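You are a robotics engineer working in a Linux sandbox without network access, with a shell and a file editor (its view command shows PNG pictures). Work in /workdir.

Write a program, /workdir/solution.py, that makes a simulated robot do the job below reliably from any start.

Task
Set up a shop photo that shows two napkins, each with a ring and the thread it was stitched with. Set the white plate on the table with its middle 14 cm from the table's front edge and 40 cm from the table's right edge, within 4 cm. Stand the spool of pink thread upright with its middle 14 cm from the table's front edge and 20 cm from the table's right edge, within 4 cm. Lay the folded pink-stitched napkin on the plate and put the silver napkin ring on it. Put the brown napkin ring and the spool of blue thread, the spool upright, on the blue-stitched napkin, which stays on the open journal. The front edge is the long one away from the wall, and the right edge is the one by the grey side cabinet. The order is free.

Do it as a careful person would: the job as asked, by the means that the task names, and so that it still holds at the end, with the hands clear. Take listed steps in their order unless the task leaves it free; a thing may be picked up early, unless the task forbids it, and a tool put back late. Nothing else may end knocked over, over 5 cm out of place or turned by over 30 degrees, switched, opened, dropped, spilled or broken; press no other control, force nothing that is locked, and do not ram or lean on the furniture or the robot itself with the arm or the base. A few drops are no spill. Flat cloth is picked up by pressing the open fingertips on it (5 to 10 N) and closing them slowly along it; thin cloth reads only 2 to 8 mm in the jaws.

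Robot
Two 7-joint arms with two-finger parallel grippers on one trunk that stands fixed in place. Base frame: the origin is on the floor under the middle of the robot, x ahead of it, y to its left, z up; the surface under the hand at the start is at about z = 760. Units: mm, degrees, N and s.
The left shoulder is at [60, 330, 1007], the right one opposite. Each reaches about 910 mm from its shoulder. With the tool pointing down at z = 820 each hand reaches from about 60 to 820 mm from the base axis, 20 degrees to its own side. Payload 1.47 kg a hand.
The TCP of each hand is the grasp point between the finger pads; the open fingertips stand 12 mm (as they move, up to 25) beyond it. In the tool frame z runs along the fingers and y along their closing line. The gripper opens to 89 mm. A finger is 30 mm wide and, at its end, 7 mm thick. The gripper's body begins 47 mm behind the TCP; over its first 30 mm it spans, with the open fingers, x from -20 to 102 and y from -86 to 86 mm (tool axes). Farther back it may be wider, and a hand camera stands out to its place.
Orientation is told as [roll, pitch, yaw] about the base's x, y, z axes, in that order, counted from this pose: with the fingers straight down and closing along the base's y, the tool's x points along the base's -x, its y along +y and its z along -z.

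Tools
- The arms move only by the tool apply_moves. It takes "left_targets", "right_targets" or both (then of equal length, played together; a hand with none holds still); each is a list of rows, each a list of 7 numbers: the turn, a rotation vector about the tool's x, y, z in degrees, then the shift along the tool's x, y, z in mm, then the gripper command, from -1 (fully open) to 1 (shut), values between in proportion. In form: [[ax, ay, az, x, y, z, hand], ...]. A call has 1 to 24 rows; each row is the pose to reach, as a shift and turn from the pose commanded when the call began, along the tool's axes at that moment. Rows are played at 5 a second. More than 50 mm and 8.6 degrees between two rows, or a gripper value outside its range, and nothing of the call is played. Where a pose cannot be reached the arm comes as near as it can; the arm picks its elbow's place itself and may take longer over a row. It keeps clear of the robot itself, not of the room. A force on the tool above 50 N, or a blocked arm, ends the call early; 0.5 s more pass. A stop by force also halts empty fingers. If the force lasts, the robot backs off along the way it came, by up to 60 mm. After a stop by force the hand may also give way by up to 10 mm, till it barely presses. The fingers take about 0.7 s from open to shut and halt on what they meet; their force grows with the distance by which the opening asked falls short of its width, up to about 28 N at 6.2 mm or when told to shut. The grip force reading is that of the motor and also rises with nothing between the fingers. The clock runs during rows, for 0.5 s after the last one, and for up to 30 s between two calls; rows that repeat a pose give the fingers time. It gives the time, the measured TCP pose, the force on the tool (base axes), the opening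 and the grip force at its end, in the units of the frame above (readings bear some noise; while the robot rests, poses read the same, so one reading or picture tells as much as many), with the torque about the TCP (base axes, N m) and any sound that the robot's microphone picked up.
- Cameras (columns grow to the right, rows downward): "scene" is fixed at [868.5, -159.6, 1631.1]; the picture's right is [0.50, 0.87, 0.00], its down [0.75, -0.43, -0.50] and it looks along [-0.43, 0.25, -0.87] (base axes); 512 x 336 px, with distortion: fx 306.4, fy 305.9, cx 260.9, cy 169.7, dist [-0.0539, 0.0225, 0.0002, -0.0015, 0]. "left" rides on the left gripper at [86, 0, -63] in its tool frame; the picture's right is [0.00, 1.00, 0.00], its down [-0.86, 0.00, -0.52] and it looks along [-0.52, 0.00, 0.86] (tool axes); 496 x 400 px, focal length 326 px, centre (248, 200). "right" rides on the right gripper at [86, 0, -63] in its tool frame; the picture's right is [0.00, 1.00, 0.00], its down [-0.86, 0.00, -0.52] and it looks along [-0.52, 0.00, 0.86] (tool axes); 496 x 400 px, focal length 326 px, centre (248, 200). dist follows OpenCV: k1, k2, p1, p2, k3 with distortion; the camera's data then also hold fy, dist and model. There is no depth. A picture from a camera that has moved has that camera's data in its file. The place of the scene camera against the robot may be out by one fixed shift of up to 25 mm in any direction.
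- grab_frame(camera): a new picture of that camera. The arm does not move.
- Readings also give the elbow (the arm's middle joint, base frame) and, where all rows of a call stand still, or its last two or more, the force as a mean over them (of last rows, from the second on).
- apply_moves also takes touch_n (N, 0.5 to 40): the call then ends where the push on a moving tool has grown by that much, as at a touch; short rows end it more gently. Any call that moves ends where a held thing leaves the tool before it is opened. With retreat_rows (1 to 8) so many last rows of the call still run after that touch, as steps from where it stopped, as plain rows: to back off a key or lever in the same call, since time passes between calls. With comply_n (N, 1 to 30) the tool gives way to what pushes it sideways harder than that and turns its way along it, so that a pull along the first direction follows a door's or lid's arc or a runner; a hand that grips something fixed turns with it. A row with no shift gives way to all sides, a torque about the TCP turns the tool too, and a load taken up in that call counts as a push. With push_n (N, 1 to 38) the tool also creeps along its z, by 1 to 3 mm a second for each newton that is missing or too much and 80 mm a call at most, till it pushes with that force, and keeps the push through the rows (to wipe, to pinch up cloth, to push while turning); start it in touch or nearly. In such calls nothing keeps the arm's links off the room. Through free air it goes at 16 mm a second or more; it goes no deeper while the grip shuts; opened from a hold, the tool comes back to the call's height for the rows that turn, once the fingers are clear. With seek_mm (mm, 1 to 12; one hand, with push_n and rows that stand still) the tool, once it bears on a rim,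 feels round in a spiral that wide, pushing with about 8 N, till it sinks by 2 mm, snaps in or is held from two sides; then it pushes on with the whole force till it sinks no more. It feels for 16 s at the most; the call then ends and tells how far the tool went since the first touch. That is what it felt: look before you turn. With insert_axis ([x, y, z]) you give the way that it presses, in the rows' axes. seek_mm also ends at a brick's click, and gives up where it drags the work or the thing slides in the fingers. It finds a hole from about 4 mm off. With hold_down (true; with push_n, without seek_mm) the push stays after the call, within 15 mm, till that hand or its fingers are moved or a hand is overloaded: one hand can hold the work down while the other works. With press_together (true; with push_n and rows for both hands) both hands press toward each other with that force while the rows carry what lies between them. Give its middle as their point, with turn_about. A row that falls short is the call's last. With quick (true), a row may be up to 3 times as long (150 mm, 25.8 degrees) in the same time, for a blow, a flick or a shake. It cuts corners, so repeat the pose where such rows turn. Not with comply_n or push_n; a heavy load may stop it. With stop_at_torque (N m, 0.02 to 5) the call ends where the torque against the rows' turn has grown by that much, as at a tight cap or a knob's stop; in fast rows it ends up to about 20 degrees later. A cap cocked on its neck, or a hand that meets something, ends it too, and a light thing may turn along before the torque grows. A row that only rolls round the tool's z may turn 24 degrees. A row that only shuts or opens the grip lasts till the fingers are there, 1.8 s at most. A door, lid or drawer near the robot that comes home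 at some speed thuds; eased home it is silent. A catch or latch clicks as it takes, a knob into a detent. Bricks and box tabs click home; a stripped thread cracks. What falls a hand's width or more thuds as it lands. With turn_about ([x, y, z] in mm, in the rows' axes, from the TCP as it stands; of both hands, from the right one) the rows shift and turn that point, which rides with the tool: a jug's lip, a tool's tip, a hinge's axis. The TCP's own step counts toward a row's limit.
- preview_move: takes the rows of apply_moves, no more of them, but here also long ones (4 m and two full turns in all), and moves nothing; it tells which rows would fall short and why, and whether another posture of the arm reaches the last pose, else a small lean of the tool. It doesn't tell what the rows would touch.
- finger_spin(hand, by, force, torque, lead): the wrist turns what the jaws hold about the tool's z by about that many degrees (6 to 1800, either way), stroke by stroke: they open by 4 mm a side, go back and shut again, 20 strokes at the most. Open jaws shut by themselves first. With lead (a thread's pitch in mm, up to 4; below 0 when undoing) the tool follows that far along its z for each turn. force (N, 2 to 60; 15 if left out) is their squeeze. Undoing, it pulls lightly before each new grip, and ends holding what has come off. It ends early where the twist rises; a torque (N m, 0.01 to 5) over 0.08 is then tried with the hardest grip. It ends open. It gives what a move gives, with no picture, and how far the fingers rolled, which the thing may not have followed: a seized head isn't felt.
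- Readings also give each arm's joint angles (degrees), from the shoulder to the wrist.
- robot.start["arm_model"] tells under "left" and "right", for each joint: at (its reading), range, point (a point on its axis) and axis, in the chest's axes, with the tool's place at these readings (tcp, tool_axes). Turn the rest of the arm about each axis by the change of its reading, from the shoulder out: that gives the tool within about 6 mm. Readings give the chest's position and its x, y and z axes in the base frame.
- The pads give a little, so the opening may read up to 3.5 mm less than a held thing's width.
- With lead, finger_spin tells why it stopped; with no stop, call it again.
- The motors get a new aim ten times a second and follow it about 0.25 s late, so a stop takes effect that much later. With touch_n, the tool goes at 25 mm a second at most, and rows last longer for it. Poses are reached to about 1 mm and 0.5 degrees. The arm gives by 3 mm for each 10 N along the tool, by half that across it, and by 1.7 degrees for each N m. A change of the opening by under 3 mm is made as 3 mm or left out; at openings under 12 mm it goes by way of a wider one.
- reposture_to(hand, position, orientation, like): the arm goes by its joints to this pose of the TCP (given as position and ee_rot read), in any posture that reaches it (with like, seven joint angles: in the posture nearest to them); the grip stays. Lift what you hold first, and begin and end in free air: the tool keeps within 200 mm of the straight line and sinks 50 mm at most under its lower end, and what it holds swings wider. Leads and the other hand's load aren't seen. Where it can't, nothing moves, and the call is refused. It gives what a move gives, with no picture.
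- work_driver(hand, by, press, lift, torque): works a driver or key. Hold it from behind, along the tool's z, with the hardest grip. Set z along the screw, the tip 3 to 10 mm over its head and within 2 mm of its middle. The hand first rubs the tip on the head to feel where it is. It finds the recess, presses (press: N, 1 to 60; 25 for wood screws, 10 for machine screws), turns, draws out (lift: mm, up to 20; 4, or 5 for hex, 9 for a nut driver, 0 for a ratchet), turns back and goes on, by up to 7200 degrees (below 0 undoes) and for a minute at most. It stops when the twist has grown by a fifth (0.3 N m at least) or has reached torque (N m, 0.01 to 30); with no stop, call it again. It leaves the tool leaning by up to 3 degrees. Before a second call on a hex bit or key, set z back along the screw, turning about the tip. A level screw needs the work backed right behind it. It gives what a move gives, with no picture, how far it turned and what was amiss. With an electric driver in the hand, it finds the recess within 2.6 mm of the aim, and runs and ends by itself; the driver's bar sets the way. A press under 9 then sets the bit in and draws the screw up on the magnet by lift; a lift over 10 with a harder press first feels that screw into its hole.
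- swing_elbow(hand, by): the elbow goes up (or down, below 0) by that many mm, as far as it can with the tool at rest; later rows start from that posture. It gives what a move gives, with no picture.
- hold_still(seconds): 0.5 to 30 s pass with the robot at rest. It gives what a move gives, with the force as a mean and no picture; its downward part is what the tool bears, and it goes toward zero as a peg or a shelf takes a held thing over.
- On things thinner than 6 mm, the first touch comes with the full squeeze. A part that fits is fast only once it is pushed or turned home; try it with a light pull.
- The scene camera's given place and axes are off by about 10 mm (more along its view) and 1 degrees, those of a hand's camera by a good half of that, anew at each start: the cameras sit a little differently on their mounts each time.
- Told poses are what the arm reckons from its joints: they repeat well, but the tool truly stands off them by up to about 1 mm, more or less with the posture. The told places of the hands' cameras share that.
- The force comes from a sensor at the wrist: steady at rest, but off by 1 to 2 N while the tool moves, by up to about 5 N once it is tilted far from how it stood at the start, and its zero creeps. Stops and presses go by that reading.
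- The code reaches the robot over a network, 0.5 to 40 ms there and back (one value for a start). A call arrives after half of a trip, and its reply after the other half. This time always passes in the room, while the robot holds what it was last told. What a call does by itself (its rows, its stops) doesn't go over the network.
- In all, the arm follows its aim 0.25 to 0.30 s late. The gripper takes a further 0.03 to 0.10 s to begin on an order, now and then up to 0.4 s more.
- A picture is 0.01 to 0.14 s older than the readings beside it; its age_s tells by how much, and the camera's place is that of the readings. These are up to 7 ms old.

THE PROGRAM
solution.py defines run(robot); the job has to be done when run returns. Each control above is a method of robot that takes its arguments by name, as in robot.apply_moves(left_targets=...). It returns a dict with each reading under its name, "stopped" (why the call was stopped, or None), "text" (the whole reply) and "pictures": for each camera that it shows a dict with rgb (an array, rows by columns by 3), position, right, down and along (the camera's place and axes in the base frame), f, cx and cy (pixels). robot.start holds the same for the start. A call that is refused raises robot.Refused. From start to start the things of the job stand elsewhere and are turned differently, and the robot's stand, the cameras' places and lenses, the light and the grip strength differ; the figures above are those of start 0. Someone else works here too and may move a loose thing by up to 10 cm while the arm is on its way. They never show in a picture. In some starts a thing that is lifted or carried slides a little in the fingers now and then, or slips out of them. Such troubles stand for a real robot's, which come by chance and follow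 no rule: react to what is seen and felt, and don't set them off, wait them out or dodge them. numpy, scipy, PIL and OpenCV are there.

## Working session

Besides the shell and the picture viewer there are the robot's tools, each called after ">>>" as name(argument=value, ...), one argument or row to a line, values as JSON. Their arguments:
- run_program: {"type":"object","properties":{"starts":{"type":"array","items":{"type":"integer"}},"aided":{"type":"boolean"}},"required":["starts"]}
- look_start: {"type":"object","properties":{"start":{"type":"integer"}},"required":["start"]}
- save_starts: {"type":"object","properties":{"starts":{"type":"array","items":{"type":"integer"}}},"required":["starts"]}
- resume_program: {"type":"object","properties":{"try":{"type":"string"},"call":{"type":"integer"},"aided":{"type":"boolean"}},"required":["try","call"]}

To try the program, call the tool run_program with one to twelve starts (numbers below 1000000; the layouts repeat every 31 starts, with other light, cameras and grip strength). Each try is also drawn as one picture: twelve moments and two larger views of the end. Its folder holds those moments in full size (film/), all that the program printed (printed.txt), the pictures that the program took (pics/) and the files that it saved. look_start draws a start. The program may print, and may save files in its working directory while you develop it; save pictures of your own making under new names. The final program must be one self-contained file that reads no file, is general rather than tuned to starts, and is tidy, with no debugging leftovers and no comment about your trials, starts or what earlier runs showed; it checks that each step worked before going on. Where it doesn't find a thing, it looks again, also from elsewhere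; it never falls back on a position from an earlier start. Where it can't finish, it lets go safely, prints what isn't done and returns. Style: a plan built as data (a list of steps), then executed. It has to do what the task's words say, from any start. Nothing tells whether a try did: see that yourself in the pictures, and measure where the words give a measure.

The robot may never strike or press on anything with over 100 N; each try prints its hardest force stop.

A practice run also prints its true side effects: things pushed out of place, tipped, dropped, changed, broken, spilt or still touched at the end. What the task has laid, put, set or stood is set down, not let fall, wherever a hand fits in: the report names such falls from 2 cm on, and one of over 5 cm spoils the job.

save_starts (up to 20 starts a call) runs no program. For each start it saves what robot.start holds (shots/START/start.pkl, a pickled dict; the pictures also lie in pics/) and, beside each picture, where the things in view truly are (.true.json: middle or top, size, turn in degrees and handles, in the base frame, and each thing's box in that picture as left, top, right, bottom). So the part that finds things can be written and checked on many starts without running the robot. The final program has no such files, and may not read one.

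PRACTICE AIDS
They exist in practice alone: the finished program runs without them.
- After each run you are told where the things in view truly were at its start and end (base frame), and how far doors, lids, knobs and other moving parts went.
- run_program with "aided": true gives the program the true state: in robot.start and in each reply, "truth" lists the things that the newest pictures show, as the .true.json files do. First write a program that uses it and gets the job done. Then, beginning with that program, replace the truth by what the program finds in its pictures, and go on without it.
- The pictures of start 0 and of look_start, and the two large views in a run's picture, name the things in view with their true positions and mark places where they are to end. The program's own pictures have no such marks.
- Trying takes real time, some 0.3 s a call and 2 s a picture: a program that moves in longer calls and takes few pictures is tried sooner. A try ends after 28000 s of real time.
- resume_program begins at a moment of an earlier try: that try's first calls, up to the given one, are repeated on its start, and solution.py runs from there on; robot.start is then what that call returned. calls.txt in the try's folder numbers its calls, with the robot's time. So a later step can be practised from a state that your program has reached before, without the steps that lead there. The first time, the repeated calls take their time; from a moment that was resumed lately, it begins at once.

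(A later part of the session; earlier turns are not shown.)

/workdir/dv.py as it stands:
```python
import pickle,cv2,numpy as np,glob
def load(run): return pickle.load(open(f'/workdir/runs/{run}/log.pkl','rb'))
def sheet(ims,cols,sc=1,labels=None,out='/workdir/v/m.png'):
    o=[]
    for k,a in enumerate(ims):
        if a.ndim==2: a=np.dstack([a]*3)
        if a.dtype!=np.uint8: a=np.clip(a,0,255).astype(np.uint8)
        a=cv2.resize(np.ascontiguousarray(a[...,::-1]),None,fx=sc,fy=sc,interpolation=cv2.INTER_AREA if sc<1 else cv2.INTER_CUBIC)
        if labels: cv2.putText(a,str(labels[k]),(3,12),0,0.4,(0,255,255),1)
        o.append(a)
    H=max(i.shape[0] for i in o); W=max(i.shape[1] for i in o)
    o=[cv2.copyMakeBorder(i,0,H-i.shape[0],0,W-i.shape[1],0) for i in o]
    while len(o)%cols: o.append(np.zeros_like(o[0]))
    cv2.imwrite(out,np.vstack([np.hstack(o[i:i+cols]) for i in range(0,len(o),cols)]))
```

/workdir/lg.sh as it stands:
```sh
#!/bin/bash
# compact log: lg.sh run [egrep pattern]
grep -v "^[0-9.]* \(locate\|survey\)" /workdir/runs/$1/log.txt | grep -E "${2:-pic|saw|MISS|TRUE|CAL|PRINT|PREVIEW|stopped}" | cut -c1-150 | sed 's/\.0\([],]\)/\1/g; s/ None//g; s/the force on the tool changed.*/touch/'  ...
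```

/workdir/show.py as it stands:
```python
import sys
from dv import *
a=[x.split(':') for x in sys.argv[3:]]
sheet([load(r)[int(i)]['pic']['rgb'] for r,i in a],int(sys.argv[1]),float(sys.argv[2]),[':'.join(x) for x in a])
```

>>> run_program(
  starts=[14,15,16,17,18,19],
  aided=true,
)

```text
start 14: the program ran to its end; ended at 790 s after 578 calls; force stops 0; side effects: none; picture: runs/013_start14/film.png
truly, at the start (base frame, mm): white plate middle [318.0, 33.0, 768.0], turned 2.0 degrees; table front strip top [345.0, 580.0, 760.0], turned -90.0 degrees; thread spool middle [546.0, -158.0, 783.0], turned -91.0 degrees; thread spool middle [762.0, -137.0, 783.0], turned -139.0 degrees; blue stitched napkin middle [766.0, 93.0, 785.0], its own corners [[850.0, 68.0, 783.0], [848.0, 74.0, 785.0], [844.0, 71.0, 786.0], [845.0, 69.0, 786.0]], 27% lying open; napkin ring middle [392.0, -130.0, 774.0], turned 156.0 degrees; pink stitched napkin middle [345.0, 460.0, 762.0], its own corners [[258.0, 460.0, 761.0], [261.0, 455.0, 762.0], [263.0, 458.0, 763.0], [262.0, 461.0, 763.0]], 27% lying open; napkin ring middle [307.0, -144.0, 774.0], turned -138.0 degrees; right clip lever middle [564.0, 20.0, 788.0], turned to -1.3 degrees (shut -29.0, open 20.0); binder clip middle [552.0, 11.0, 780.0], turned -52.0 degrees; left clip lever middle [562.0, 398.0, 788.0], turned to -1.4 degrees (shut -29.0, open 20.0)
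truly, at the end (base frame, mm): white plate middle [351.0, 203.0, 768.0], turned 3.0 degrees; table front strip top [345.0, 580.0, 760.0], turned -90.0 degrees; thread spool middle [353.0, 3.0, 781.0], turned -62.0 degrees; thread spool middle [758.0, 57.0, 807.0], turned -110.0 degrees; blue stitched napkin middle [766.0, 93.0, 785.0], its own corners [[850.0, 68.0, 783.0], [848.0, 74.0, 785.0], [844.0, 71.0, 786.0], [845.0, 69.0, 786.0]], 27% lying open; napkin ring middle [773.0, 120.0, 799.0], turned -166.0 degrees; pink stitched napkin middle [274.0, 226.0, 773.0], its own corners [[201.0, 187.0, 758.0], [200.0, 193.0, 758.0], [200.0, 193.0, 760.0], [217.0, 253.0, 761.0]], 25% lying open; napkin ring middle [300.0, 223.0, 786.0], turned -99.0 degrees; left clip lever middle [562.0, 398.0, 788.0], turned to -1.4 degrees (shut -29.0, open 20.0); binder clip middle [549.0, 406.0, 780.0], turned -123.0 degrees; ink pencil middle [687.0, 516.0, 768.0], turned -90.0 degrees; ink pencil middle [689.0, 527.0, 768.0], turned -90.0 degrees; napkin box lid middle [700.0, 343.0, 808.0], turned to -0.0 degrees (shut 0.0, open 150.0); ink pencil middle [690.0, 538.0, 768.0], turned -90.0 degrees; ink pencil middle [687.0, 548.0, 768.0], turned -90.0 degrees; ink pencil middle [689.0, 559.0, 768.0], turned -90.0 degrees
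truly, parts that move: right clip lever turns from -29 (shut) to 20 (open) degrees: -1.3 at the start, -1.3 to -1.3 on the way, -1.3 at the end; left clip lever turns from -29 (shut) to 20 (open) degrees: -1.4 at the start, -1.4 to -1.4 on the way, -1.4 at the end; napkin box lid turns from 0 (shut) to 150 (open) degrees: -0 at the start, -0 to -0 on the way, -0 at the end; journal cover turns from 180 (shut) to 0 (open) degrees: -0 at the start, -0 to -0 on the way, -0 at the end; basket handle turns from 0 (shut) to 180 (open) degrees: -0 at the start, -0 to -0 on the way, -0 at the end
Setback with the silver ring: the silver ring is not seen where it was
Everything is in its place.
clock 789.5 pics 128

start 15: the program ran to its end; ended at 365 s after 298 calls; force stops 1, the hardest at 58 N; side effects: none; picture: runs/013_start15/film.png
truly, at the start (base frame, mm): white plate middle [442.0, 91.0, 768.0], turned 28.0 degrees; table front strip top [445.0, 580.0, 760.0], turned -90.0 degrees; thread spool middle [610.0, -136.0, 783.0], turned -18.0 degrees; thread spool middle [701.0, -144.0, 783.0], turned 151.0 degrees; blue stitched napkin middle [866.0, 93.0, 785.0], its own corners [[950.0, 68.0, 783.0], [948.0, 74.0, 785.0], [944.0, 71.0, 786.0], [945.0, 69.0, 786.0]], 27% lying open; napkin ring middle [551.0, -111.0, 774.0], turned -108.0 degrees; pink stitched napkin middle [445.0, 460.0, 762.0], its own corners [[358.0, 460.0, 761.0], [361.0, 455.0, 762.0], [363.0, 458.0, 763.0], [362.0, 461.0, 763.0]], 27% lying open; napkin ring middle [426.0, -147.0, 774.0], turned 86.0 degrees; right clip lever middle [664.0, 20.0, 788.0], turned to -1.3 degrees (shut -29.0, open 20.0); binder clip middle [652.0, 11.0, 780.0], turned -52.0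 degrees; left clip lever middle [662.0, 398.0, 788.0], turned to -1.4 degrees (shut -29.0, open 20.0); binder clip middle [649.0, 406.0, 780.0], turned -123.0 degrees
truly, at the end (base frame, mm): white plate middle [453.0, 202.0, 768.0], turned 28.0 degrees; table front strip top [445.0, 580.0, 760.0], turned -90.0 degrees; thread spool middle [453.0, 2.0, 781.0], turned 3.0 degrees; thread spool middle [854.0, 61.0, 807.0], turned 169.0 degrees; blue stitched napkin middle [866.0, 93.0, 785.0], its own corners [[950.0, 68.0, 783.0], [948.0, 74.0, 785.0], [944.0, 71.0, 786.0], [945.0, 69.0, 786.0]], 27% lying open; napkin ring middle [870.0, 122.0, 799.0], turned -81.0 degrees; pink stitched napkin middle [461.0, 201.0, 771.0], its own corners [[536.0, 215.0, 774.0], [373.0, 194.0, 774.0], [379.0, 198.0, 772.0], [377.0, 200.0, 773.0]], 27% lying open; napkin ring middle [462.0, 200.0, 783.0], turned 120.0 degrees; left clip lever middle [662.0, 398.0, 788.0], turned to -1.4 degrees (shut -29.0, open 20.0); binder clip middle [649.0, 406.0, 780.0], turned -123.0 degrees; ink pencil middle [789.0, 527.0, 768.0], turned -90.0 degrees; ink pencil middle [790.0, 538.0, 768.0], turned -90.0 degrees; ink pencil middle [787.0, 548.0, 768.0], turned -90.0 degrees; napkin box lid middle [800.0, 343.0, 808.0], turned to -0.0 degrees (shut 0.0, open 150.0); ink pencil middle [789.0, 559.0, 768.0], turned -90.0 degrees; ink pencil middle [790.0, 569.0, 768.0], turned -90.0 degrees
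truly, parts that move: right clip lever turns from -29 (shut) to 20 (open) degrees: -1.3 at the start, -1.3 to -1.3 on the way, -1.3 at the end; left clip lever turns from -29 (shut) to 20 (open) degrees: -1.4 at the start, -1.4 to -1.4 on the way, -1.4 at the end; napkin box lid turns from 0 (shut) to 150 (open) degrees: -0 at the start, -0 to -0 on the way, -0 at the end; journal cover turns from 180 (shut) to 0 (open) degrees: -0 at the start, -0 to -0 on the way, -0 at the end; basket handle turns from 0 (shut) to 180 (open) degrees: -0 at the start, -0 to -0 on the way, -0 at the end
Setback with the pink-stitched napkin: the right hand was stopped in row 2 (left hand): the force on the tool passed its limit at 58 N (the readings are from after the stop) (hand on the other arm)
Everything is in its place.
clock 365.0 pics 70

start 16: the program ran to its end; ended at 850 s after 752 calls; force stops 0; side effects: thread pink tipped; clip was pushed out of place; clip was pushed out of place; journal was pushed out of place; napkin blue was pushed out of place; paint rag was pushed out of place; picture: runs/013_start16/film.png
truly, at the start (base frame, mm): white plate middle [371.0, 249.0, 768.0], turned -18.0 degrees; table front strip top [395.0, 530.0, 760.0], turned -90.0 degrees; thread spool middle [652.0, -204.0, 783.0], turned -21.0 degrees; thread spool middle [780.0, -191.0, 783.0], turned -137.0 degrees; blue stitched napkin middle [816.0, 43.0, 785.0], its own corners [[900.0, 18.0, 783.0], [898.0, 24.0, 785.0], [894.0, 21.0, 786.0], [895.0, 19.0, 786.0]], 27% lying open; napkin ring middle [466.0, -170.0, 774.0], turned -47.0 degrees; pink stitched napkin middle [395.0, 410.0, 763.0], its own corners [[308.0, 409.0, 761.0], [310.0,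 405.0, 762.0], [313.0, 408.0, 763.0], [312.0, 411.0, 763.0]], 27% lying open; napkin ring middle [317.0, -110.0, 774.0], turned 3.0 degrees; right clip lever middle [614.0, -30.0, 788.0], turned to -1.3 degrees (shut -29.0, open 20.0); binder clip middle [602.0, -39.0, 780.0], turned -52.0 degrees; left clip lever middle [612.0, 348.0, 788.0], turned to -1.4 degrees (shut -29.0, open 20.0); binder clip middle [599.0, 356.0, 780.0], turned -123.0 degrees
truly, at the end (base frame, mm): white plate middle [400.0, 152.0, 768.0], turned -20.0 degrees; table front strip top [395.0, 530.0, 760.0], turned -90.0 degrees; thread spool middle [428.0, -5.0, 774.0], turned -52.0 degrees; thread spool middle [923.0, 129.0, 807.0], turned -117.0 degrees; blue stitched napkin middle [926.0, 165.0, 785.0], its own corners [[1013.0, 156.0, 783.0], [1009.0, 161.0, 785.0], [1007.0, 158.0, 786.0], [1008.0, 156.0, 786.0]], 27% lying open; napkin ring middle [927.0, 192.0, 799.0], turned -1.0 degrees; pink stitched napkin middle [398.0, 156.0, 771.0], its own corners [[312.0, 157.0, 775.0], [315.0, 151.0, 775.0], [319.0, 159.0, 775.0], [319.0, 160.0, 776.0]], 25% lying open; napkin ring middle [317.0, -110.0, 774.0], turned 3.0 degrees; left clip lever middle [671.0, 428.0, 788.0], turned to -1.4 degrees (shut -29.0, open 20.0); binder clip middle [657.0, 434.0, 780.0], turned -113.0 degrees; ink pencil middle [741.0, 516.0, 768.0], turned -81.0 degrees; ink pencil middle [745.0, 495.0, 768.0], turned -81.0 degrees; ink pencil middle [740.0, 527.0, 768.0], turned -81.0 degrees; ink pencil middle [745.0, 506.0, 768.0], turned -81.0 degrees; ink pencil middle [736.0, 547.0, 768.0], turned -81.0 degrees; ink pencil middle [740.0, 537.0, 768.0], turned -81.0 degrees
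truly, parts that move: right clip lever turns from -29 (shut) to 20 (open) degrees: -1.3 at the start, -1.3 to -1.2 on the way, -1.3 at the end; left clip lever turns from -29 (shut) to 20 (open) degrees: -1.4 at the start, -1.4 to -1.4 on the way, -1.4 at the end; napkin box lid turns from 0 (shut) to 150 (open) degrees: -0 at the start, -0 to -0 on the way, -0 at the end; journal cover turns from 180 (shut) to 0 (open) degrees: -0 at the start, -0 to -0 on the way, -0 at the end; basket handle turns from 0 (shut) to 180 (open) degrees: -0 at the start, -0 to -0 on the way, -0 at the end
Setback with the silver ring: the silver ring is not seen where it was
Setback with the silver ring: the silver ring is not seen where it was
Setback with the silver ring: the silver ring is not seen where it was
Setback with the silver ring: the silver ring is not seen where it was
Setback with the silver ring: the silver ring is not seen where it was
Setback with the silver ring: the silver ring is not seen where it was
Setback with the pink spool: the right hand was stopped in row 21 (right hand): the held thing left the tool
Setback with the pink spool: the pink spool was not found
Setback with the blue spool: the blue spool is not seen where it was
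Setback with the silver ring: the silver ring is not seen where it was
Setback with the silver ring: the silver ring is not seen where it was
Setback with the silver ring: the silver ring is not seen where it was
Setback with the silver ring: the silver ring is not seen where it was
Setback with the silver ring: the silver ring is not seen where it was
Setback with the silver ring: the silver ring is not seen where it was
Setback with the pink spool: the pink spool was not found
Setback with the silver ring: the silver ring is not seen where it was
Setback with the silver ring: the silver ring is not seen where it was
Setback with the silver ring: the silver ring is not seen where it was
Setback with the silver ring: the silver ring is not seen where it was
Setback with the silver ring: the silver ring is not seen where it was
Setback with the silver ring: the silver ring is not seen where it was
Setback with the pink spool: the pink spool was not found
Not done: the silver ring on the pink-stitched napkin
Not done: the pink spool 140 mm from the front edge and 200 mm from the right one
clock 850.2 pics 212

start 17: the program ran to its end; ended at 336 s after 266 calls; force stops 0; side effects: none; picture: runs/013_start17/film.png
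truly, at the start (base frame, mm): white plate middle [406.0, 33.0, 768.0], turned 158.0 degrees; table front strip top [395.0, 530.0, 760.0], turned -90.0 degrees; thread spool middle [672.0, -186.0, 783.0], turned -51.0 degrees; thread spool middle [818.0, -175.0, 783.0], turned 58.0 degrees; blue stitched napkin middle [816.0, 43.0, 785.0], its own corners [[900.0, 18.0, 783.0], [898.0, 24.0, 785.0], [894.0, 21.0, 786.0], [895.0, 19.0, 786.0]], 27% lying open; napkin ring middle [393.0, -170.0, 774.0], turned 147.0 degrees; pink stitched napkin middle [395.0, 410.0, 762.0], its own corners [[308.0, 410.0, 761.0], [311.0, 405.0, 762.0], [313.0, 408.0, 763.0], [312.0, 411.0, 763.0]], 27% lying open; napkin ring middle [287.0, -185.0, 774.0], turned 71.0 degrees; right clip lever middle [614.0, -30.0, 788.0], turned to -1.3 degrees (shut -29.0, open 20.0); binder clip middle [602.0, -39.0, 780.0], turned -52.0 degrees; left clip lever middle [612.0, 348.0, 788.0], turned to -1.4 degrees (shut -29.0, open 20.0); binder clip middle [599.0, 356.0, 780.0], turned -123.0 degrees; napkin box lid middle [750.0, 293.0, 808.0], turned to -0.0 degrees (shut 0.0, open 150.0); red stitched napkin middle [754.0, 295.0, 786.0], its own corners [[680.0, 339.0, 786.0], [680.0, 336.0, 786.0], [684.0, 337.0, 788.0], [684.0, 340.0, 788.0]], 27% lying open; clear napkin box middle [754.0, 294.0, 795.0], turned -76.0 degrees; art journal middle [769.0, 66.0, 775.0], turned -90.0 degrees
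truly, at the end (base frame, mm): white plate middle [403.0, 153.0, 768.0], turned 159.0 degrees; table front strip top [395.0, 530.0, 760.0], turned -90.0 degrees; thread spool middle [402.0, -48.0, 781.0], turned -25.0 degrees; thread spool middle [807.0, 7.0, 807.0], turned 86.0 degrees; blue stitched napkin middle [816.0, 43.0, 785.0], its own corners [[900.0, 18.0, 783.0], [898.0, 24.0, 785.0], [894.0, 21.0, 786.0], [895.0, 19.0, 786.0]], 27% lying open; napkin ring middle [821.0, 71.0, 799.0], turned 180.0 degrees; pink stitched napkin middle [399.0, 151.0, 769.0], its own corners [[314.0, 146.0, 776.0], [316.0, 144.0, 776.0], [320.0, 152.0, 775.0], [319.0, 155.0, 776.0]], 26% lying open; napkin ring middle [397.0, 148.0, 782.0], turned 108.0 degrees; left clip lever middle [612.0, 348.0, 788.0], turned to -1.4 degrees (shut -29.0, open 20.0); binder clip middle [599.0, 356.0, 780.0], turned -123.0 degrees; ink pencil middle [737.0, 466.0, 768.0], turned -90.0 degrees; ink pencil middle [738.0, 477.0, 768.0], turned -90.0 degrees; ink pencil middle [737.0, 498.0, 768.0], turned -90.0 degrees; ink pencil middle [740.0, 488.0, 768.0], turned -90.0 degrees; ink pencil middle [738.0, 509.0, 768.0], turned -90.0 degrees; pencil tin middle [740.0, 515.0, 769.0], turned -90.0 degrees
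truly, parts that move: right clip lever turns from -29 (shut) to 20 (open) degrees: -1.3 at the start, -1.3 to -1.3 on the way, -1.3 at the end; left clip lever turns from -29 (shut) to 20 (open) degrees: -1.4 at the start, -1.4 to -1.4 on the way, -1.4 at the end; napkin box lid turns from 0 (shut) to 150 (open) degrees: -0 at the start, -0 to -0 on the way, -0 at the end; journal cover turns from 180 (shut) to 0 (open) degrees: -0 at the start, -0 to -0 on the way, -0 at the end; basket handle turns from 0 (shut) to 180 (open) degrees: -0 at the start, -0 to -0 on the way, -0 at the end
Setback with the brown ring: the brown ring is not seen where it was
Everything is in its place.
clock 336.4 pics 62

start 18: the program ran to its end; ended at 388 s after 296 calls; force stops 1, the hardest at 58 N; side effects: none; picture: runs/013_start18/film.png
truly, at the start (base frame, mm): white plate middle [445.0, 118.0, 768.0], turned -90.0 degrees; table front strip top [445.0, 580.0, 760.0], turned -90.0 degrees; thread spool middle [664.0, -157.0, 783.0], turned -5.0 degrees; thread spool middle [872.0, -169.0, 783.0], turned -136.0 degrees; blue stitched napkin middle [866.0, 93.0, 785.0], its own corners [[950.0, 68.0, 783.0], [948.0, 74.0, 785.0], [944.0, 71.0, 786.0], [945.0, 69.0, 786.0]], 27% lying open; napkin ring middle [533.0, -62.0, 774.0], turned -102.0 degrees; pink stitched napkin middle [445.0, 460.0, 762.0], its own corners [[358.0, 460.0, 761.0], [361.0, 455.0, 762.0], [363.0, 458.0, 763.0], [362.0, 461.0, 763.0]], 27% lying open; napkin ring middle [415.0, -130.0, 774.0], turned 112.0 degrees; right clip lever middle [664.0, 20.0, 788.0], turned to -1.3 degrees (shut -29.0, open 20.0); binder clip middle [652.0, 11.0, 780.0], turned -52.0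 degrees; left clip lever middle [662.0, 398.0, 788.0], turned to -1.4 degrees (shut -29.0, open 20.0); binder clip middle [649.0, 406.0, 780.0], turned -123.0 degrees; napkin box lid middle [800.0, 343.0, 808.0], turned to -0.0 degrees (shut 0.0, open 150.0)
truly, at the end (base frame, mm): white plate middle [454.0, 201.0, 768.0], turned -91.0 degrees; table front strip top [445.0, 580.0, 760.0], turned -90.0 degrees; thread spool middle [450.0, 0.0, 781.0], turned 20.0 degrees; thread spool middle [856.0, 60.0, 807.0], turned -99.0 degrees; blue stitched napkin middle [866.0, 93.0, 785.0], its own corners [[950.0, 68.0, 783.0], [948.0, 74.0, 785.0], [944.0, 71.0, 786.0], [945.0, 69.0, 786.0]], 27% lying open; napkin ring middle [870.0, 122.0, 799.0], turned -76.0 degrees; pink stitched napkin middle [449.0, 199.0, 769.0], its own corners [[364.0, 198.0, 776.0], [368.0, 194.0, 776.0], [369.0, 192.0, 777.0], [370.0, 200.0, 776.0]], 25% lying open; napkin ring middle [451.0, 199.0, 782.0], turned 146.0 degrees; left clip lever middle [662.0, 398.0, 788.0], turned to -1.4 degrees (shut -29.0, open 20.0); binder clip middle [649.0, 406.0, 780.0], turned -123.0 degrees; ink pencil middle [787.0, 516.0, 768.0], turned -90.0 degrees; ink pencil middle [789.0, 527.0, 768.0], turned -90.0 degrees; ink pencil middle [790.0, 538.0, 768.0], turned -90.0 degrees; ink pencil middle [787.0, 548.0, 768.0], turned -90.0 degrees; napkin box lid middle [800.0, 343.0, 808.0], turned to -0.0 degrees (shut 0.0, open 150.0); ink pencil middle [789.0, 559.0, 768.0], turned -90.0 degrees
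truly, parts that move: right clip lever turns from -29 (shut) to 20 (open) degrees: -1.3 at the start, -1.3 to -1.3 on the way, -1.3 at the end; left clip lever turns from -29 (shut) to 20 (open) degrees: -1.4 at the start, -1.4 to -1.4 on the way, -1.4 at the end; napkin box lid turns from 0 (shut) to 150 (open) degrees: -0 at the start, -0 to -0 on the way, -0 at the end; journal cover turns from 180 (shut) to 0 (open) degrees: -0 at the start, -0 to -0 on the way, -0 at the end; basket handle turns from 0 (shut) to 180 (open) degrees: -0 at the start, -0 to -0 on the way, -0 at the end
Setback with the pink-stitched napkin: the right hand was stopped in row 2 (left hand): the force on the tool passed its limit at 58 N (the readings are from after the stop) (hand on the other arm)
Everything is in its place.
clock 387.8 pics 64

start 19: the program ran to its end; ended at 351 s after 269 calls; force stops 1, the hardest at 58 N; side effects: none; picture: runs/013_start19/film.png
truly, at the start (base frame, mm): white plate middle [338.0, 107.0, 768.0], turned 19.0 degrees; thread spool middle [553.0, -175.0, 783.0], turned -79.0 degrees; thread spool middle [621.0, -149.0, 783.0], turned 85.0 degrees; blue stitched napkin middle [766.0, 93.0, 785.0], its own corners [[850.0, 68.0, 783.0], [848.0, 74.0, 785.0], [844.0, 71.0, 786.0], [845.0, 69.0, 786.0]], 27% lying open; napkin ring middle [462.0, -106.0, 774.0], turned -3.0 degrees; pink stitched napkin middle [345.0, 460.0, 762.0], its own corners [[258.0, 460.0, 761.0], [261.0, 455.0, 762.0], [263.0, 458.0, 763.0], [262.0, 461.0, 763.0]], 27% lying open; napkin ring middle [336.0, -76.0, 774.0], turned 75.0 degrees; left clip lever middle [562.0, 398.0, 788.0], turned to -1.4 degrees (shut -29.0, open 20.0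); right clip lever middle [564.0, 20.0, 788.0], turned to -1.3 degrees (shut -29.0, open 20.0); binder clip middle [549.0, 406.0, 780.0], turned -123.0 degrees; binder clip middle [552.0, 11.0, 780.0], turned -52.0 degrees; napkin box lid middle [700.0, 343.0, 808.0], turned to -0.0 degrees (shut 0.0, open 150.0); clear napkin box middle [704.0, 344.0, 795.0], turned -76.0 degrees; red stitched napkin middle [704.0, 345.0, 786.0], its own corners [[630.0, 389.0, 786.0], [630.0, 386.0, 786.0], [634.0, 387.0, 788.0], [634.0, 390.0, 788.0]], 27% lying open; art journal middle [719.0, 116.0, 775.0], turned -90.0 degrees; journal cover middle [720.0, 325.0, 776.0], turned to -0.0 degrees (shut 180.0, open 0.0)
truly, at the end (base frame, mm): white plate middle [355.0, 202.0, 768.0], turned 19.0 degrees; thread spool middle [354.0, 2.0, 781.0], turned -48.0 degrees; thread spool middle [756.0, 58.0, 807.0], turned 104.0 degrees; blue stitched napkin middle [766.0, 93.0, 785.0], its own corners [[850.0, 68.0, 783.0], [848.0, 74.0, 785.0], [844.0, 71.0, 786.0], [845.0, 69.0, 786.0]], 27% lying open; napkin ring middle [771.0, 121.0, 799.0], turned 28.0 degrees; pink stitched napkin middle [352.0, 198.0, 769.0], its own corners [[266.0, 190.0, 776.0], [269.0, 198.0, 776.0], [272.0, 201.0, 776.0], [273.0, 204.0, 776.0]], 25% lying open; napkin ring middle [351.0, 199.0, 782.0], turned 81.0 degrees; left clip lever middle [562.0, 398.0, 788.0], turned to -1.4 degrees (shut -29.0, open 20.0); binder clip middle [549.0, 406.0, 780.0], turned -123.0 degrees; napkin box lid middle [700.0, 343.0, 808.0], turned to -0.0 degrees (shut 0.0, open 150.0); red stitched napkin middle [704.0, 345.0, 786.0], its own corners [[630.0, 389.0, 786.0], [630.0, 386.0, 786.0], [634.0, 387.0, 788.0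], [634.0, 390.0, 788.0]], 27% lying open; clear napkin box middle [704.0, 344.0, 795.0], turned -76.0 degrees; frosted plastic board middle [719.0, 359.0, 767.0], turned -90.0 degrees; journal cover middle [720.0, 325.0, 776.0], turned to -0.0 degrees (shut 180.0, open 0.0)
truly, parts that move: left clip lever turns from -29 (shut) to 20 (open) degrees: -1.4 at the start, -1.4 to -1.4 on the way, -1.4 at the end; right clip lever turns from -29 (shut) to 20 (open) degrees: -1.3 at the start, -1.3 to -1.3 on the way, -1.3 at the end; napkin box lid turns from 0 (shut) to 150 (open) degrees: -0 at the start, -0 to -0 on the way, -0 at the end; journal cover turns from 180 (shut) to 0 (open) degrees: -0 at the start, -0 to -0 on the way, -0 at the end; basket handle turns from 0 (shut) to 180 (open) degrees: -0 at the start, -0 to -0 on the way, -0 at the end
Setback with the pink-stitched napkin: the right hand was stopped in row 2 (left hand): the force on the tool passed its limit at 58 N (the readings are from after the stop) (hand on the other arm)
Everything is in its place.
clock 351.2 pics 60
```

```bash
cd /workdir && grep -n -B8 -A6 "passed its limit" runs/013_start15/log.txt | cut -c1-200 | head -40; echo; grep -n -B6 -A2 "passed its limit" runs/013_start19/log.txt | cut -c1-200 | head -12
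```

```text
93-   saw plate [453.  203.5 760. ] 0  err 1.5 
94-131.2 locate:plate right [428.7, 170.9, 1003.8] F [-0.5, 0.0, -0.3] w 89.0 0.0  
95-pic 23 right locate:plate
96-   saw plate [453.3 202.7 760. ] 0  err 0.7 
97-133.0 locate:plate right [428.5, 168.8, 1003.2] F [-0.5, 0.1, -0.2] w 89.0 0.0  
98-pic 24 right locate:plate
99-   saw plate [452.4 202.9 760. ] 0  err 1.1 
100-135.8 locate:pnap right [425.8, 383.6, 943.3] F [-0.3, -33.9, 10.5] w 89.0 0.1  
101:136.8 locate:pnap right [433.5, 392.8, 955.7] F [-2.0, 1.3, 3.7] w 89.0 0.0 stopped in row 2 (left hand): the force on the tool passed its limit at 58 N (th 
102:PRINT Setback with the pink-stitched napkin: the right hand was stopped in row 2 (left hand): the force on the tool passed its limit at 58 N (the readings are from after the stop) (hand on the oth
103-138.9 locate:plate right [434.0, 167.4, 1006.6] F [-0.4, 0.2, 0.1] w 89.0 0.1  
104-139.8 locate:plate right [427.8, 168.9, 1004.0] F [-0.4, 0.2, -0.1] w 89.0 0.1  
105-pic 25 right locate:plate
106-   saw plate [451.8 203.8 760. ] 0  err 2.1 
107-142.7 locate:pnap right [414.4, 397.0, 936.9] F [-0.2, 0.0, -0.3] w 89.0 0.1  
108-pic 26 right locate:pnap

94-pic 23 right locate:plate
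95-   saw plate [356.7 202.2 760. ] 0  err 1.7 
96-135.9 locate:plate right [337.1, 166.3, 1003.1] F [-0.1, -0.6, 0.4] w 88.9 0.1  
97-pic 24 right locate:plate
98-   saw plate [355.7 202.4 760. ] 0  err 0.8 
99-138.5 locate:pnap right [349.9, 412.3, 959.8] F [-18.2, -30.7, -4.1] w 88.9 0.0  
100:139.4 locate:pnap right [345.9, 418.4, 964.9] F [-2.2, -0.7, 0.2] w 88.9 0.0 stopped in row 2 (left hand): the force on the tool passed its limit at 58 N (th 
101:PRINT Setback with the pink-stitched napkin: the right hand was stopped in row 2 (left hand): the force on the tool passed its limit at 58 N (the readings are from after the stop) (hand on the oth
102-141.5 locate:plate right [340.0, 164.9, 1012.0] F [0.2, -0.3, 0.5] w 88.9 0.0  
103-142.4 locate:plate right [336.3, 165.4, 1004.3] F [0.0, -0.5, 0.5] w 88.9 0.0  
```

```bash
cd /workdir && ./lg.sh 013_start14 | cut -c1-200 | head -130
```

```text
CAL 6 877 [ 4.2 -4.2 3.6 0.1 0.2 0.5]
CAL 6 1611 [ 6.5 -2.6 -5.6 -0. -0.4 -0.4] | saw blue [ 754.8 -136.1 768. ] 0 err 7.2 
pic 12 right locate:bnap | saw bnap [763.5 92.4 783. ] -15 err 2.6 
pic 13 right locate:brown | saw brown [ 391.5 -130.5 760. ] 0 err 0.8 
pic 14 left confirm:brown stand:brown | saw brown [ 390.4 -130.7 760. ] 0 err 1.7 
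pic 15 left confirm:brown stand:brown | saw brown [ 390.5 -130.9 760. ] 0 err 1.8 
pic 16 left follow stand:brown | TRUE brown [392, -130, 774] -> [773, 120, 818] 0
pic 17 left locate:bnap | TRUE brown [773, 120, 818] -> [773, 120, 799] 0 | saw bnap [763. 92.6 783. ] -15 err 3.0 
pic 18 left locate:brown | MISS brown
pic 19 left locate:brown | saw brown [772.8 117. 785. ] 0 err 3.0 
pic 20 left locate:brown | saw brown [771.9 116.8 768. ] 0 err 3.4 
pic 21 left locate:plate | saw plate [317.9 32.2 760. ] 0 err 0.8 
pic 22 left locate:silver slide | saw silver [ 305.5 -145. 760. ] 0 err 1.8 
pic 23 left confirm:silver stand:silver slide | saw silver [ 305.8 -144.7 760. ] 0 err 1.4 
pic 24 left confirm:silver stand:silver slide | saw silver [ 305.7 -144.8 760. ] 0 err 1.5 
pic 25 left locate:plate | TRUE silver [307, -144, 774] -> [414, -139, 774] 0 | saw plate [317.4 31.9 760. ] 0 err 1.2 
pic 26 right confirm:plate slide | saw plate [316.9 32.7 760. ] 0 err 1.2 
pic 27 right confirm:plate slide | saw plate [316.9 32.7 760. ] 0 err 1.2 
pic 28 right locate:plate | TRUE plate [318, 33, 768] -> [352, 202, 768] 0 | saw plate [352.3 201.4 760. ] 0 err 0.7 
pic 29 right locate:plate | saw plate [351.4 201.8 760. ] 0 err 0.7 
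pic 30 right locate:plate | saw plate [352.2 201.8 760. ] 0 err 0.3 
pic 31 right locate:pnap | saw pnap [345.9 458.5 763. ] -180 err 1.7 
pic 32 left confirm:pnap lay | saw pnap [349.4 459.5 763. ] -180 err 4.5 
pic 33 left confirm:pnap lay | saw pnap [349.2 460.3 763. ] -180 err 4.2 
191.9 lay left [349.8, 460.5, 775.2] F [-0.4, 0.1, 1.2] w 88.8 0.6 stopped in row 13 (left hand): touch
pic 34 left follow lay | TRUE pnap [345, 460, 762] -> [349, 204, 839] 870.0 0.09
213.8 lay left [352.1, 200.9, 795.7] F [0.5, 0, 1.6] w 3.6 28.0 stopped in row 16 (left hand): touch
pic 35 left locate:plate | TRUE pnap [349, 204, 839] -> [348, 198, 770] 789.0 0.25 | saw plate [351.6 201.2 760. ] 0 err 0.9 
pic 36 left locate:pnap | saw pnap [345.1 195.8 763. ] 180 err 3.7 
pic 37 left locate:pnap | saw pnap [345.1 196. 763. ] 180 err 3.5 
pic 38 left locate:silver | saw silver [ 412.2 -140.3 760. ] 0 err 2.2 
pic 39 right confirm:silver stand:silver | saw silver [ 413. -140.2 760. ] 0 err 1.6 
pic 40 right confirm:silver stand:silver | saw silver [ 413.4 -140.2 760. ] 0 err 1.4 
pic 41 right follow stand:silver | TRUE silver [414, -139, 774] -> [345, 197, 818] 0
pic 42 right locate:pnap | TRUE silver [345, 197, 818] -> [345, 197, 782] 0 | TRUE pnap [348, 198, 770] -> [325, 215, 770] 785.0 0.25 | saw pnap [325.4 213.6 763. ] 180 err 1.5 
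pic 43 right locate:silver | saw silver [345.3 196.2 768. ] 0 err 0.8 
pic 44 right confirm:silver stand:silver | saw silver [344.6 197.6 776. ] 0 err 0.7 
pic 45 right confirm:silver stand:silver | saw silver [345.1 197.8 776. ] 0 err 0.8 
pic 46 right follow stand:silver | TRUE silver [345, 197, 782] -> [325, 214, 811] 0
288.6 stand:silver right [323.5, 208.2, 809.7] F [0, -0.3, 0.8] w 45.6 26.3 stopped in row 12 (right hand): touch
pic 47 right locate:pnap | TRUE silver [325, 214, 811] -> [326, 214, 782] 0 | TRUE pnap [325, 215, 770] -> [311, 223, 772] 787.0 0.25 | saw pnap [311.9 221.2 763. ] 175 err 2.0 
pic 48 right locate:silver | saw silver [326.3 212.6 768. ] 0 err 1.4 
pic 49 right locate:pink | saw pink [ 545.8 -159.6 760. ] 0 err 1.6 
pic 50 right confirm:pink stand:pink | saw pink [ 545.5 -159.4 760. ] 0 err 1.5 
pic 51 right confirm:pink stand:pink | saw pink [ 545.2 -159.3 760. ] 0 err 1.5 
pic 52 right locate:pink | TRUE pink [546, -158, 783] -> [353, 3, 781] 0 | saw pink [352.6 2.3 760. ] 0 err 0.8 
pic 53 right locate:bnap | saw bnap [764.2 92.2 783. ] -15 err 2.0 
pic 54 right locate:blue | saw blue [ 761.3 -138.6 760. ] 0 err 1.8 
pic 55 right confirm:blue stand:blue | saw blue [ 761.4 -138.7 760. ] 0 err 1.8 
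pic 56 right confirm:blue stand:blue | saw blue [ 762. -138.1 760. ] 0 err 1.1 
pic 57 right follow stand:blue | TRUE blue [762, -137, 783] -> [757, 59, 829] 0
pic 58 right locate:bnap | TRUE blue [757, 59, 829] -> [758, 57, 807] 0 | saw bnap [763.8 92.9 783. ] -15 err 2.2 
pic 59 right locate:blue | saw blue [757. 55.2 785. ] 0 err 2.1 
pic 60 right locate:bnap | saw bnap [764.2 92.6 783. ] -15 err 1.9 
pic 61 right locate:brown | saw brown [773. 118.3 760. ] 0 err 1.7 
pic 62 right locate:plate | saw plate [350.8 201.6 760. ] 0 err 1.2 
pic 63 right locate:plate | saw plate [351.2 202.3 760. ] 0 err 0.9 
pic 64 right locate:pnap | saw pnap [312.4 221.3 763. ] 175 err 2.1 
pic 65 right locate:silver lay | saw silver [326.5 213. 768. ] 0 err 1.1 
pic 66 right confirm:silver stand:silver lay | saw silver [325.7 213.2 768. ] 0 err 0.8 
pic 67 right confirm:silver stand:silver lay | saw silver [325.8 214.1 776. ] 0 err 0.3 
pic 68 right locate:plate | TRUE silver [326, 214, 782] -> [275, 382, 774] 0 | saw plate [350.5 202.8 760. ] 0 err 1.7 
pic 69 right locate:pnap | saw pnap [311.1 220.9 763. ] 175 err 1.1 
pic 70 left confirm:pnap lay | saw pnap [304.9 218.4 763. ] 175 err 7.1 
pic 71 left confirm:pnap lay | saw pnap [304.8 218.3 763. ] 175 err 7.2 
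430.2 lay left [305.1, 218.6, 789.7] F [-0.2, -1, 0.7] w 88.8 0.2 stopped in row 9 (left hand): touch
pic 72 left follow lay | TRUE pnap [311, 222, 772] -> [362, 205, 839] 877.0 0.11
494.0 lay left [351, 202.8, 794.9] F [0.2, -0.7, 1.8] w 4.8 7.8 stopped in row 16 (left hand): touch
pic 73 left locate:plate | TRUE pnap [362, 205, 839] -> [359, 203, 770] 784.0 0.25 | saw plate [351.7 202. 760. ] 0 err 1.3 
pic 74 left locate:pnap | saw pnap [358. 201.5 763. ] 175 err 1.8 
pic 75 left locate:pnap | saw pnap [356.7 202.3 763. ] 175 err 2.3 
PREVIEW locate:silver right hand would fall short: row 1 (row 1: the arm would meet the other arm; short by 5.0 mm and 1.0 degrees; no clear posture r
pic 76 left locate:silver | saw silver [274.6 381.3 760. ] 0 err 0.8 
pic 77 right confirm:silver stand:silver | TRUE silver [275, 382, 774] -> [324, 353, 774] 0 | saw silver [323. 352.9 760. ] 0 err 1.0 
PRINT Setback with the silver ring: the silver ring is not seen where it was
pic 78 right locate:pnap | TRUE silver [324, 353, 774] -> [329, 351, 774] 0 | saw pnap [358.6 201.2 763. ] 175 err 1.9 
pic 79 right locate:silver | saw silver [328.9 350.2 760. ] 0 err 0.8 
pic 80 right confirm:silver stand:silver | saw silver [328.9 349.8 760. ] 0 err 1.2 
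pic 81 right confirm:silver stand:silver | saw silver [328.8 349.6 760. ] 0 err 1.5 
pic 82 right follow stand:silver | TRUE silver [329, 351, 774] -> [358, 203, 818] 0
pic 83 right locate:pnap | TRUE silver [358, 203, 818] -> [358, 202, 782] 1 | TRUE pnap [359, 203, 770] -> [380, 194, 770] 793.0 0.25 | saw pnap [381.5 192.3 763. ] -180 err 2.2 
pic 84 right locate:silver | saw silver [357.5 200.8 768. ] 0 err 1.3 
pic 85 right confirm:silver stand:silver | saw silver [357.6 200.7 768. ] 0 err 1.3 
pic 86 right confirm:silver stand:silver | saw silver [357.2 200.6 768. ] 0 err 1.6 
pic 87 right follow stand:silver | TRUE silver [358, 202, 782] -> [383, 193, 818] 1
pic 88 right locate:pnap | TRUE silver [383, 193, 818] -> [382, 194, 782] 0 | TRUE pnap [380, 194, 771] -> [386, 191, 771] 794.0 0.25 | saw pnap [388.5 189. 763. ] 180 err 3.2 
pic 89 right locate:silver | saw silver [382.1 192.5 768. ] 0 err 1.5 
pic 90 right locate:pink | saw pink [352.7 2.7 760. ] 0 err 0.4 
pic 91 right locate:bnap | saw bnap [764.5 93.2 783. ] -15 err 1.5 
pic 92 right locate:blue | saw blue [756.9 55.2 785. ] 0 err 2.1 
pic 93 right locate:bnap | saw bnap [763.8 92.9 783. ] -15 err 2.2 
pic 94 right locate:brown | saw brown [772.1 117.8 768. ] 0 err 2.4 
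pic 95 right locate:plate | saw plate [352.5 201. 760. ] 0 err 2.5 
pic 96 right locate:plate | saw plate [351.7 201.9 760. ] 0 err 1.3 
pic 97 right locate:pnap | saw pnap [387.8 188.6 763. ] 180 err 3.0 
pic 98 right locate:silver lay | saw silver [382.3 193.2 768. ] 0 err 0.9 
pic 99 right confirm:silver stand:silver lay | saw silver [382. 192.7 768. ] 0 err 1.3 
pic 100 right confirm:silver stand:silver lay | saw silver [381.7 193.3 768. ] 0 err 0.8 
pic 101 right locate:plate | TRUE silver [382, 194, 782] -> [434, 22, 774] 0 | saw plate [351.1 202.1 760. ] 0 err 0.9 
pic 102 right locate:pnap | saw pnap [388.5 189.5 763. ] 180 err 2.9 
pic 103 left confirm:pnap lay | saw pnap [381.8 188.5 763. ] 180 err 4.8 
pic 104 left confirm:pnap lay | saw pnap [381.9 188.5 763. ] 180 err 4.8 
655.2 lay left [382.7, 188.9, 785.6] F [-0.1, 0.3, 1.5] w 88.3 0.3 stopped in row 10 (left hand): touch
pic 105 left follow lay | TRUE pnap [386, 191, 771] -> [355, 203, 842] 872.0 0.1
676.5 lay left [351.1, 202, 794.9] F [0.3, -0.1, 2.1] w 4.8 4.8 stopped in row 16 (left hand): touch
pic 106 left locate:plate | TRUE pnap [355, 203, 842] -> [353, 200, 773] 787.0 0.23 | saw plate [351.7 201.9 760. ] 0 err 1.2 
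pic 107 left locate:pnap | saw pnap [349.8 198.6 763. ] 175 err 3.5 
pic 108 left locate:pnap | saw pnap [349.3 198.6 763. ] 175 err 3.9 
pic 109 left locate:silver | saw silver [433.3 20.8 760. ] 0 err 1.4 
pic 110 right confirm:silver stand:silver | saw silver [433.9 21.1 760. ] 0 err 0.9 
pic 111 right confirm:silver stand:silver | saw silver [433.8 21.1 760. ] 0 err 0.9 
pic 112 right follow stand:silver | TRUE silver [434, 22, 774] -> [349, 199, 819] 0 | saw pnap [355.8 189.4 763. ] 185 err 11.0 
pic 113 right locate:pnap | TRUE silver [349, 199, 819] -> [349, 199, 782] 0 | TRUE pnap [353, 200, 773] -> [322, 214, 770] 786.0 0.25 | saw pnap [321.7 212.6 763. ] -165 err 1.4 
pic 114 right locate:silver | saw silver [348.6 197.3 768. ] 0 err 1.7 
pic 115 right confirm:silver stand:silver | saw silver [348.8 197.7 768. ] 0 err 1.4 
pic 116 right confirm:silver stand:silver | saw silver [349.4 198.9 776. ] 0 err 0.4 
pic 117 right follow stand:silver | TRUE silver [349, 199, 782] -> [322, 213, 810] 1
746.3 stand:silver right [319.1, 206.8, 810] F [-0.3, -0.6, 1.5] w 44.4 26.8 stopped in row 12 (right hand): touch
pic 118 right locate:pnap | TRUE silver [322, 213, 810] -> [321, 213, 782] 0 | TRUE pnap [322, 214, 771] -> [291, 228, 772] 794.0 0.24 | saw pnap [294.1 225.1 763. ] -160 err 4.3 
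pic 119 right locate:silver | saw silver [321.3 212.2 768. ] 0 err 0.8 
pic 120 right confirm:silver stand:silver | saw silver [321.8 212.4 768. ] 0 err 1.0 
pic 121 right confirm:silver stand:silver | saw silver [321.9 212.1 768. ] 0 err 1.3 
pic 122 right follow stand:silver | TRUE silver [321, 213, 782] -> [294, 225, 817] 0 | TRUE pnap [291, 228, 772] -> [274, 224, 778] 819.0 0.24
769.5 stand:silver right [291.4, 218.8, 809.9] F [-0.4, -0.5, 1] w 44.4 26.7 stopped in row 12 (right hand): touch
pic 123 right locate:pnap | TRUE silver [294, 225, 817] -> [300, 223, 786] 4 | TRUE pnap [274, 224, 778] -> [274, 226, 773] 803.0 0.25 | saw pnap [277.3 221.2 763. ] 200 err 5.8 
pic 124 right locate:silver | saw silver [301.4 221.8 776. ] 0 err 1.8 
pic 125 right locate:pink | saw pink [352.8 2.7 760. ] 0 err 0.4 
pic 126 right locate:bnap | saw bnap [764.6 93.5 783. ] -15 err 1.5 
pic 127 right locate:blue | saw blue [756.8 55.4 785. ] 0 err 2.1 
```

```bash
cd /workdir && awk '/^pic 40 /,/^pic 43 /' runs/013_start14/log.txt | cut -c1-150; awk '/^pic 112 /,/^pic 113 /' runs/013_start14/log.txt | cut -c1-150;  python show.py 4 0.8 013_start14:37 013_start14:41 013_start14:42 013_start14:47 013_start14:108 013_start14:112 013_start14:113 013_start14:118
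```

```text
pic 40 right confirm:silver stand:silver
   saw silver [ 413.4 -140.2  760. ] 0  err 1.4 
241.0 stand:silver right [383.0, -156.5, 846.4] F [-0.6, 0.0, 0.2] w 66.0 0.1  
244.2 stand:silver right [408.1, -144.5, 794.2] F [-0.5, 0.1, 0.1] w 66.0 0.0  
246.2 stand:silver right [407.8, -144.2, 794.3] F [-0.4, 0.1, 0.2] w 45.6 8.8  
247.4 stand:silver right [407.8, -144.2, 794.4] F [-0.5, 0.0, 0.5] w 45.6 26.2  
249.2 stand:silver right [387.1, -155.2, 838.0] F [-0.6, 0.2, -0.4] w 45.6 26.0  
254.6 stand:silver right [345.3, 162.6, 839.3] F [-0.3, -0.3, -0.4] w 45.6 26.8  
255.8 stand:silver right [341.6, 190.3, 838.8] F [-0.2, 0.1, -0.2] w 45.6 26.3  
pic 41 right follow stand:silver
   TRUE silver [414.0, -139.0, 774.0] -> [345.0, 197.0, 818.0] 0 None None
259.0 stand:silver right [341.8, 190.3, 807.7] F [-0.2, -0.1, 0.0] w 45.6 26.7  
260.0 stand:silver right [341.7, 190.4, 806.6] F [-0.2, 0.1, -0.1] w 45.6 26.3  
261.0 stand:silver right [342.0, 190.5, 805.5] F [-0.4, 0.0, 0.0] w 45.6 26.0  
262.0 stand:silver right [340.6, 190.4, 803.5] F [-0.2, -0.2, -0.1] w 45.6 25.9  
262.9 stand:silver right [341.9, 190.0, 802.8] F [-0.2, -0.2, -0.4] w 45.6 26.3  
263.9 stand:silver right [342.1, 190.3, 802.1] F [-0.2, 0.2, 0.5] w 45.6 26.3  
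264.9 stand:silver right [341.9, 190.7, 801.7] F [0.4, -0.4, 3.7] w 45.6 27.1  
266.5 stand:silver right [341.1, 190.4, 800.5] F [-0.3, 0.1, 0.0] w 59.2 0.1  
268.3 stand:silver right [329.5, 168.4, 846.2] F [-0.3, -0.2, 0.1] w 59.2 0.0  
269.7 locate:pnap right [325.9, 160.2, 945.5] F [-0.4, -0.1, -0.1] w 88.8 0.0  
pic 42 right locate:pnap
   TRUE silver [345.0, 197.0, 818.0] -> [345.0, 197.0, 782.0] 0 None None
   TRUE pnap [348.0, 198.0, 770.0] -> [325.0, 215.0, 770.0] None 785.0 0.25
   saw pnap [325.4 213.6 763. ] 180  err 1.5 
271.7 locate:silver right [325.6, 160.0, 917.4] F [-0.5, -0.4, 0.4] w 88.8 0.1  
pic 43 right locate:silver
pic 112 right follow stand:silver
   TRUE silver [434.0, 22.0, 774.0] -> [349.0, 199.0, 819.0] 0 None None
   saw pnap [355.8 189.4 763. ] 185  err 11.0 
717.1 stand:silver right [346.0, 192.0, 807.6] F [-0.7, -0.2, 0.3] w 44.4 26.1  
718.1 stand:silver right [345.7, 193.1, 806.5] F [-0.7, -0.3, -0.2] w 44.4 25.8  
719.2 stand:silver right [345.9, 191.8, 805.2] F [-0.4, -0.5, -0.3] w 44.4 26.6  
720.1 stand:silver right [345.7, 192.8, 804.1] F [-0.3, -0.3, 0.0] w 44.4 26.2  
721.1 stand:silver right [345.8, 192.8, 802.7] F [-0.6, -0.2, 0.4] w 44.4 26.3  
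722.1 stand:silver right [345.9, 191.7, 801.8] F [-0.4, 0.0, 0.5] w 44.4 26.3  
723.1 stand:silver right [345.9, 192.8, 801.3] F [-0.1, -0.4, 2.0] w 44.4 26.8  
724.7 stand:silver right [345.3, 193.4, 800.5] F [-0.7, 0.0, 0.3] w 58.0 0.0  
726.5 stand:silver right [333.8, 170.8, 846.3] F [-0.2, 0.1, 0.3] w 58.0 0.1  
727.9 locate:pnap right [329.8, 162.1, 944.5] F [-0.4, -0.1, 0.2] w 88.8 0.1  
pic 113 right locate:pnap
```

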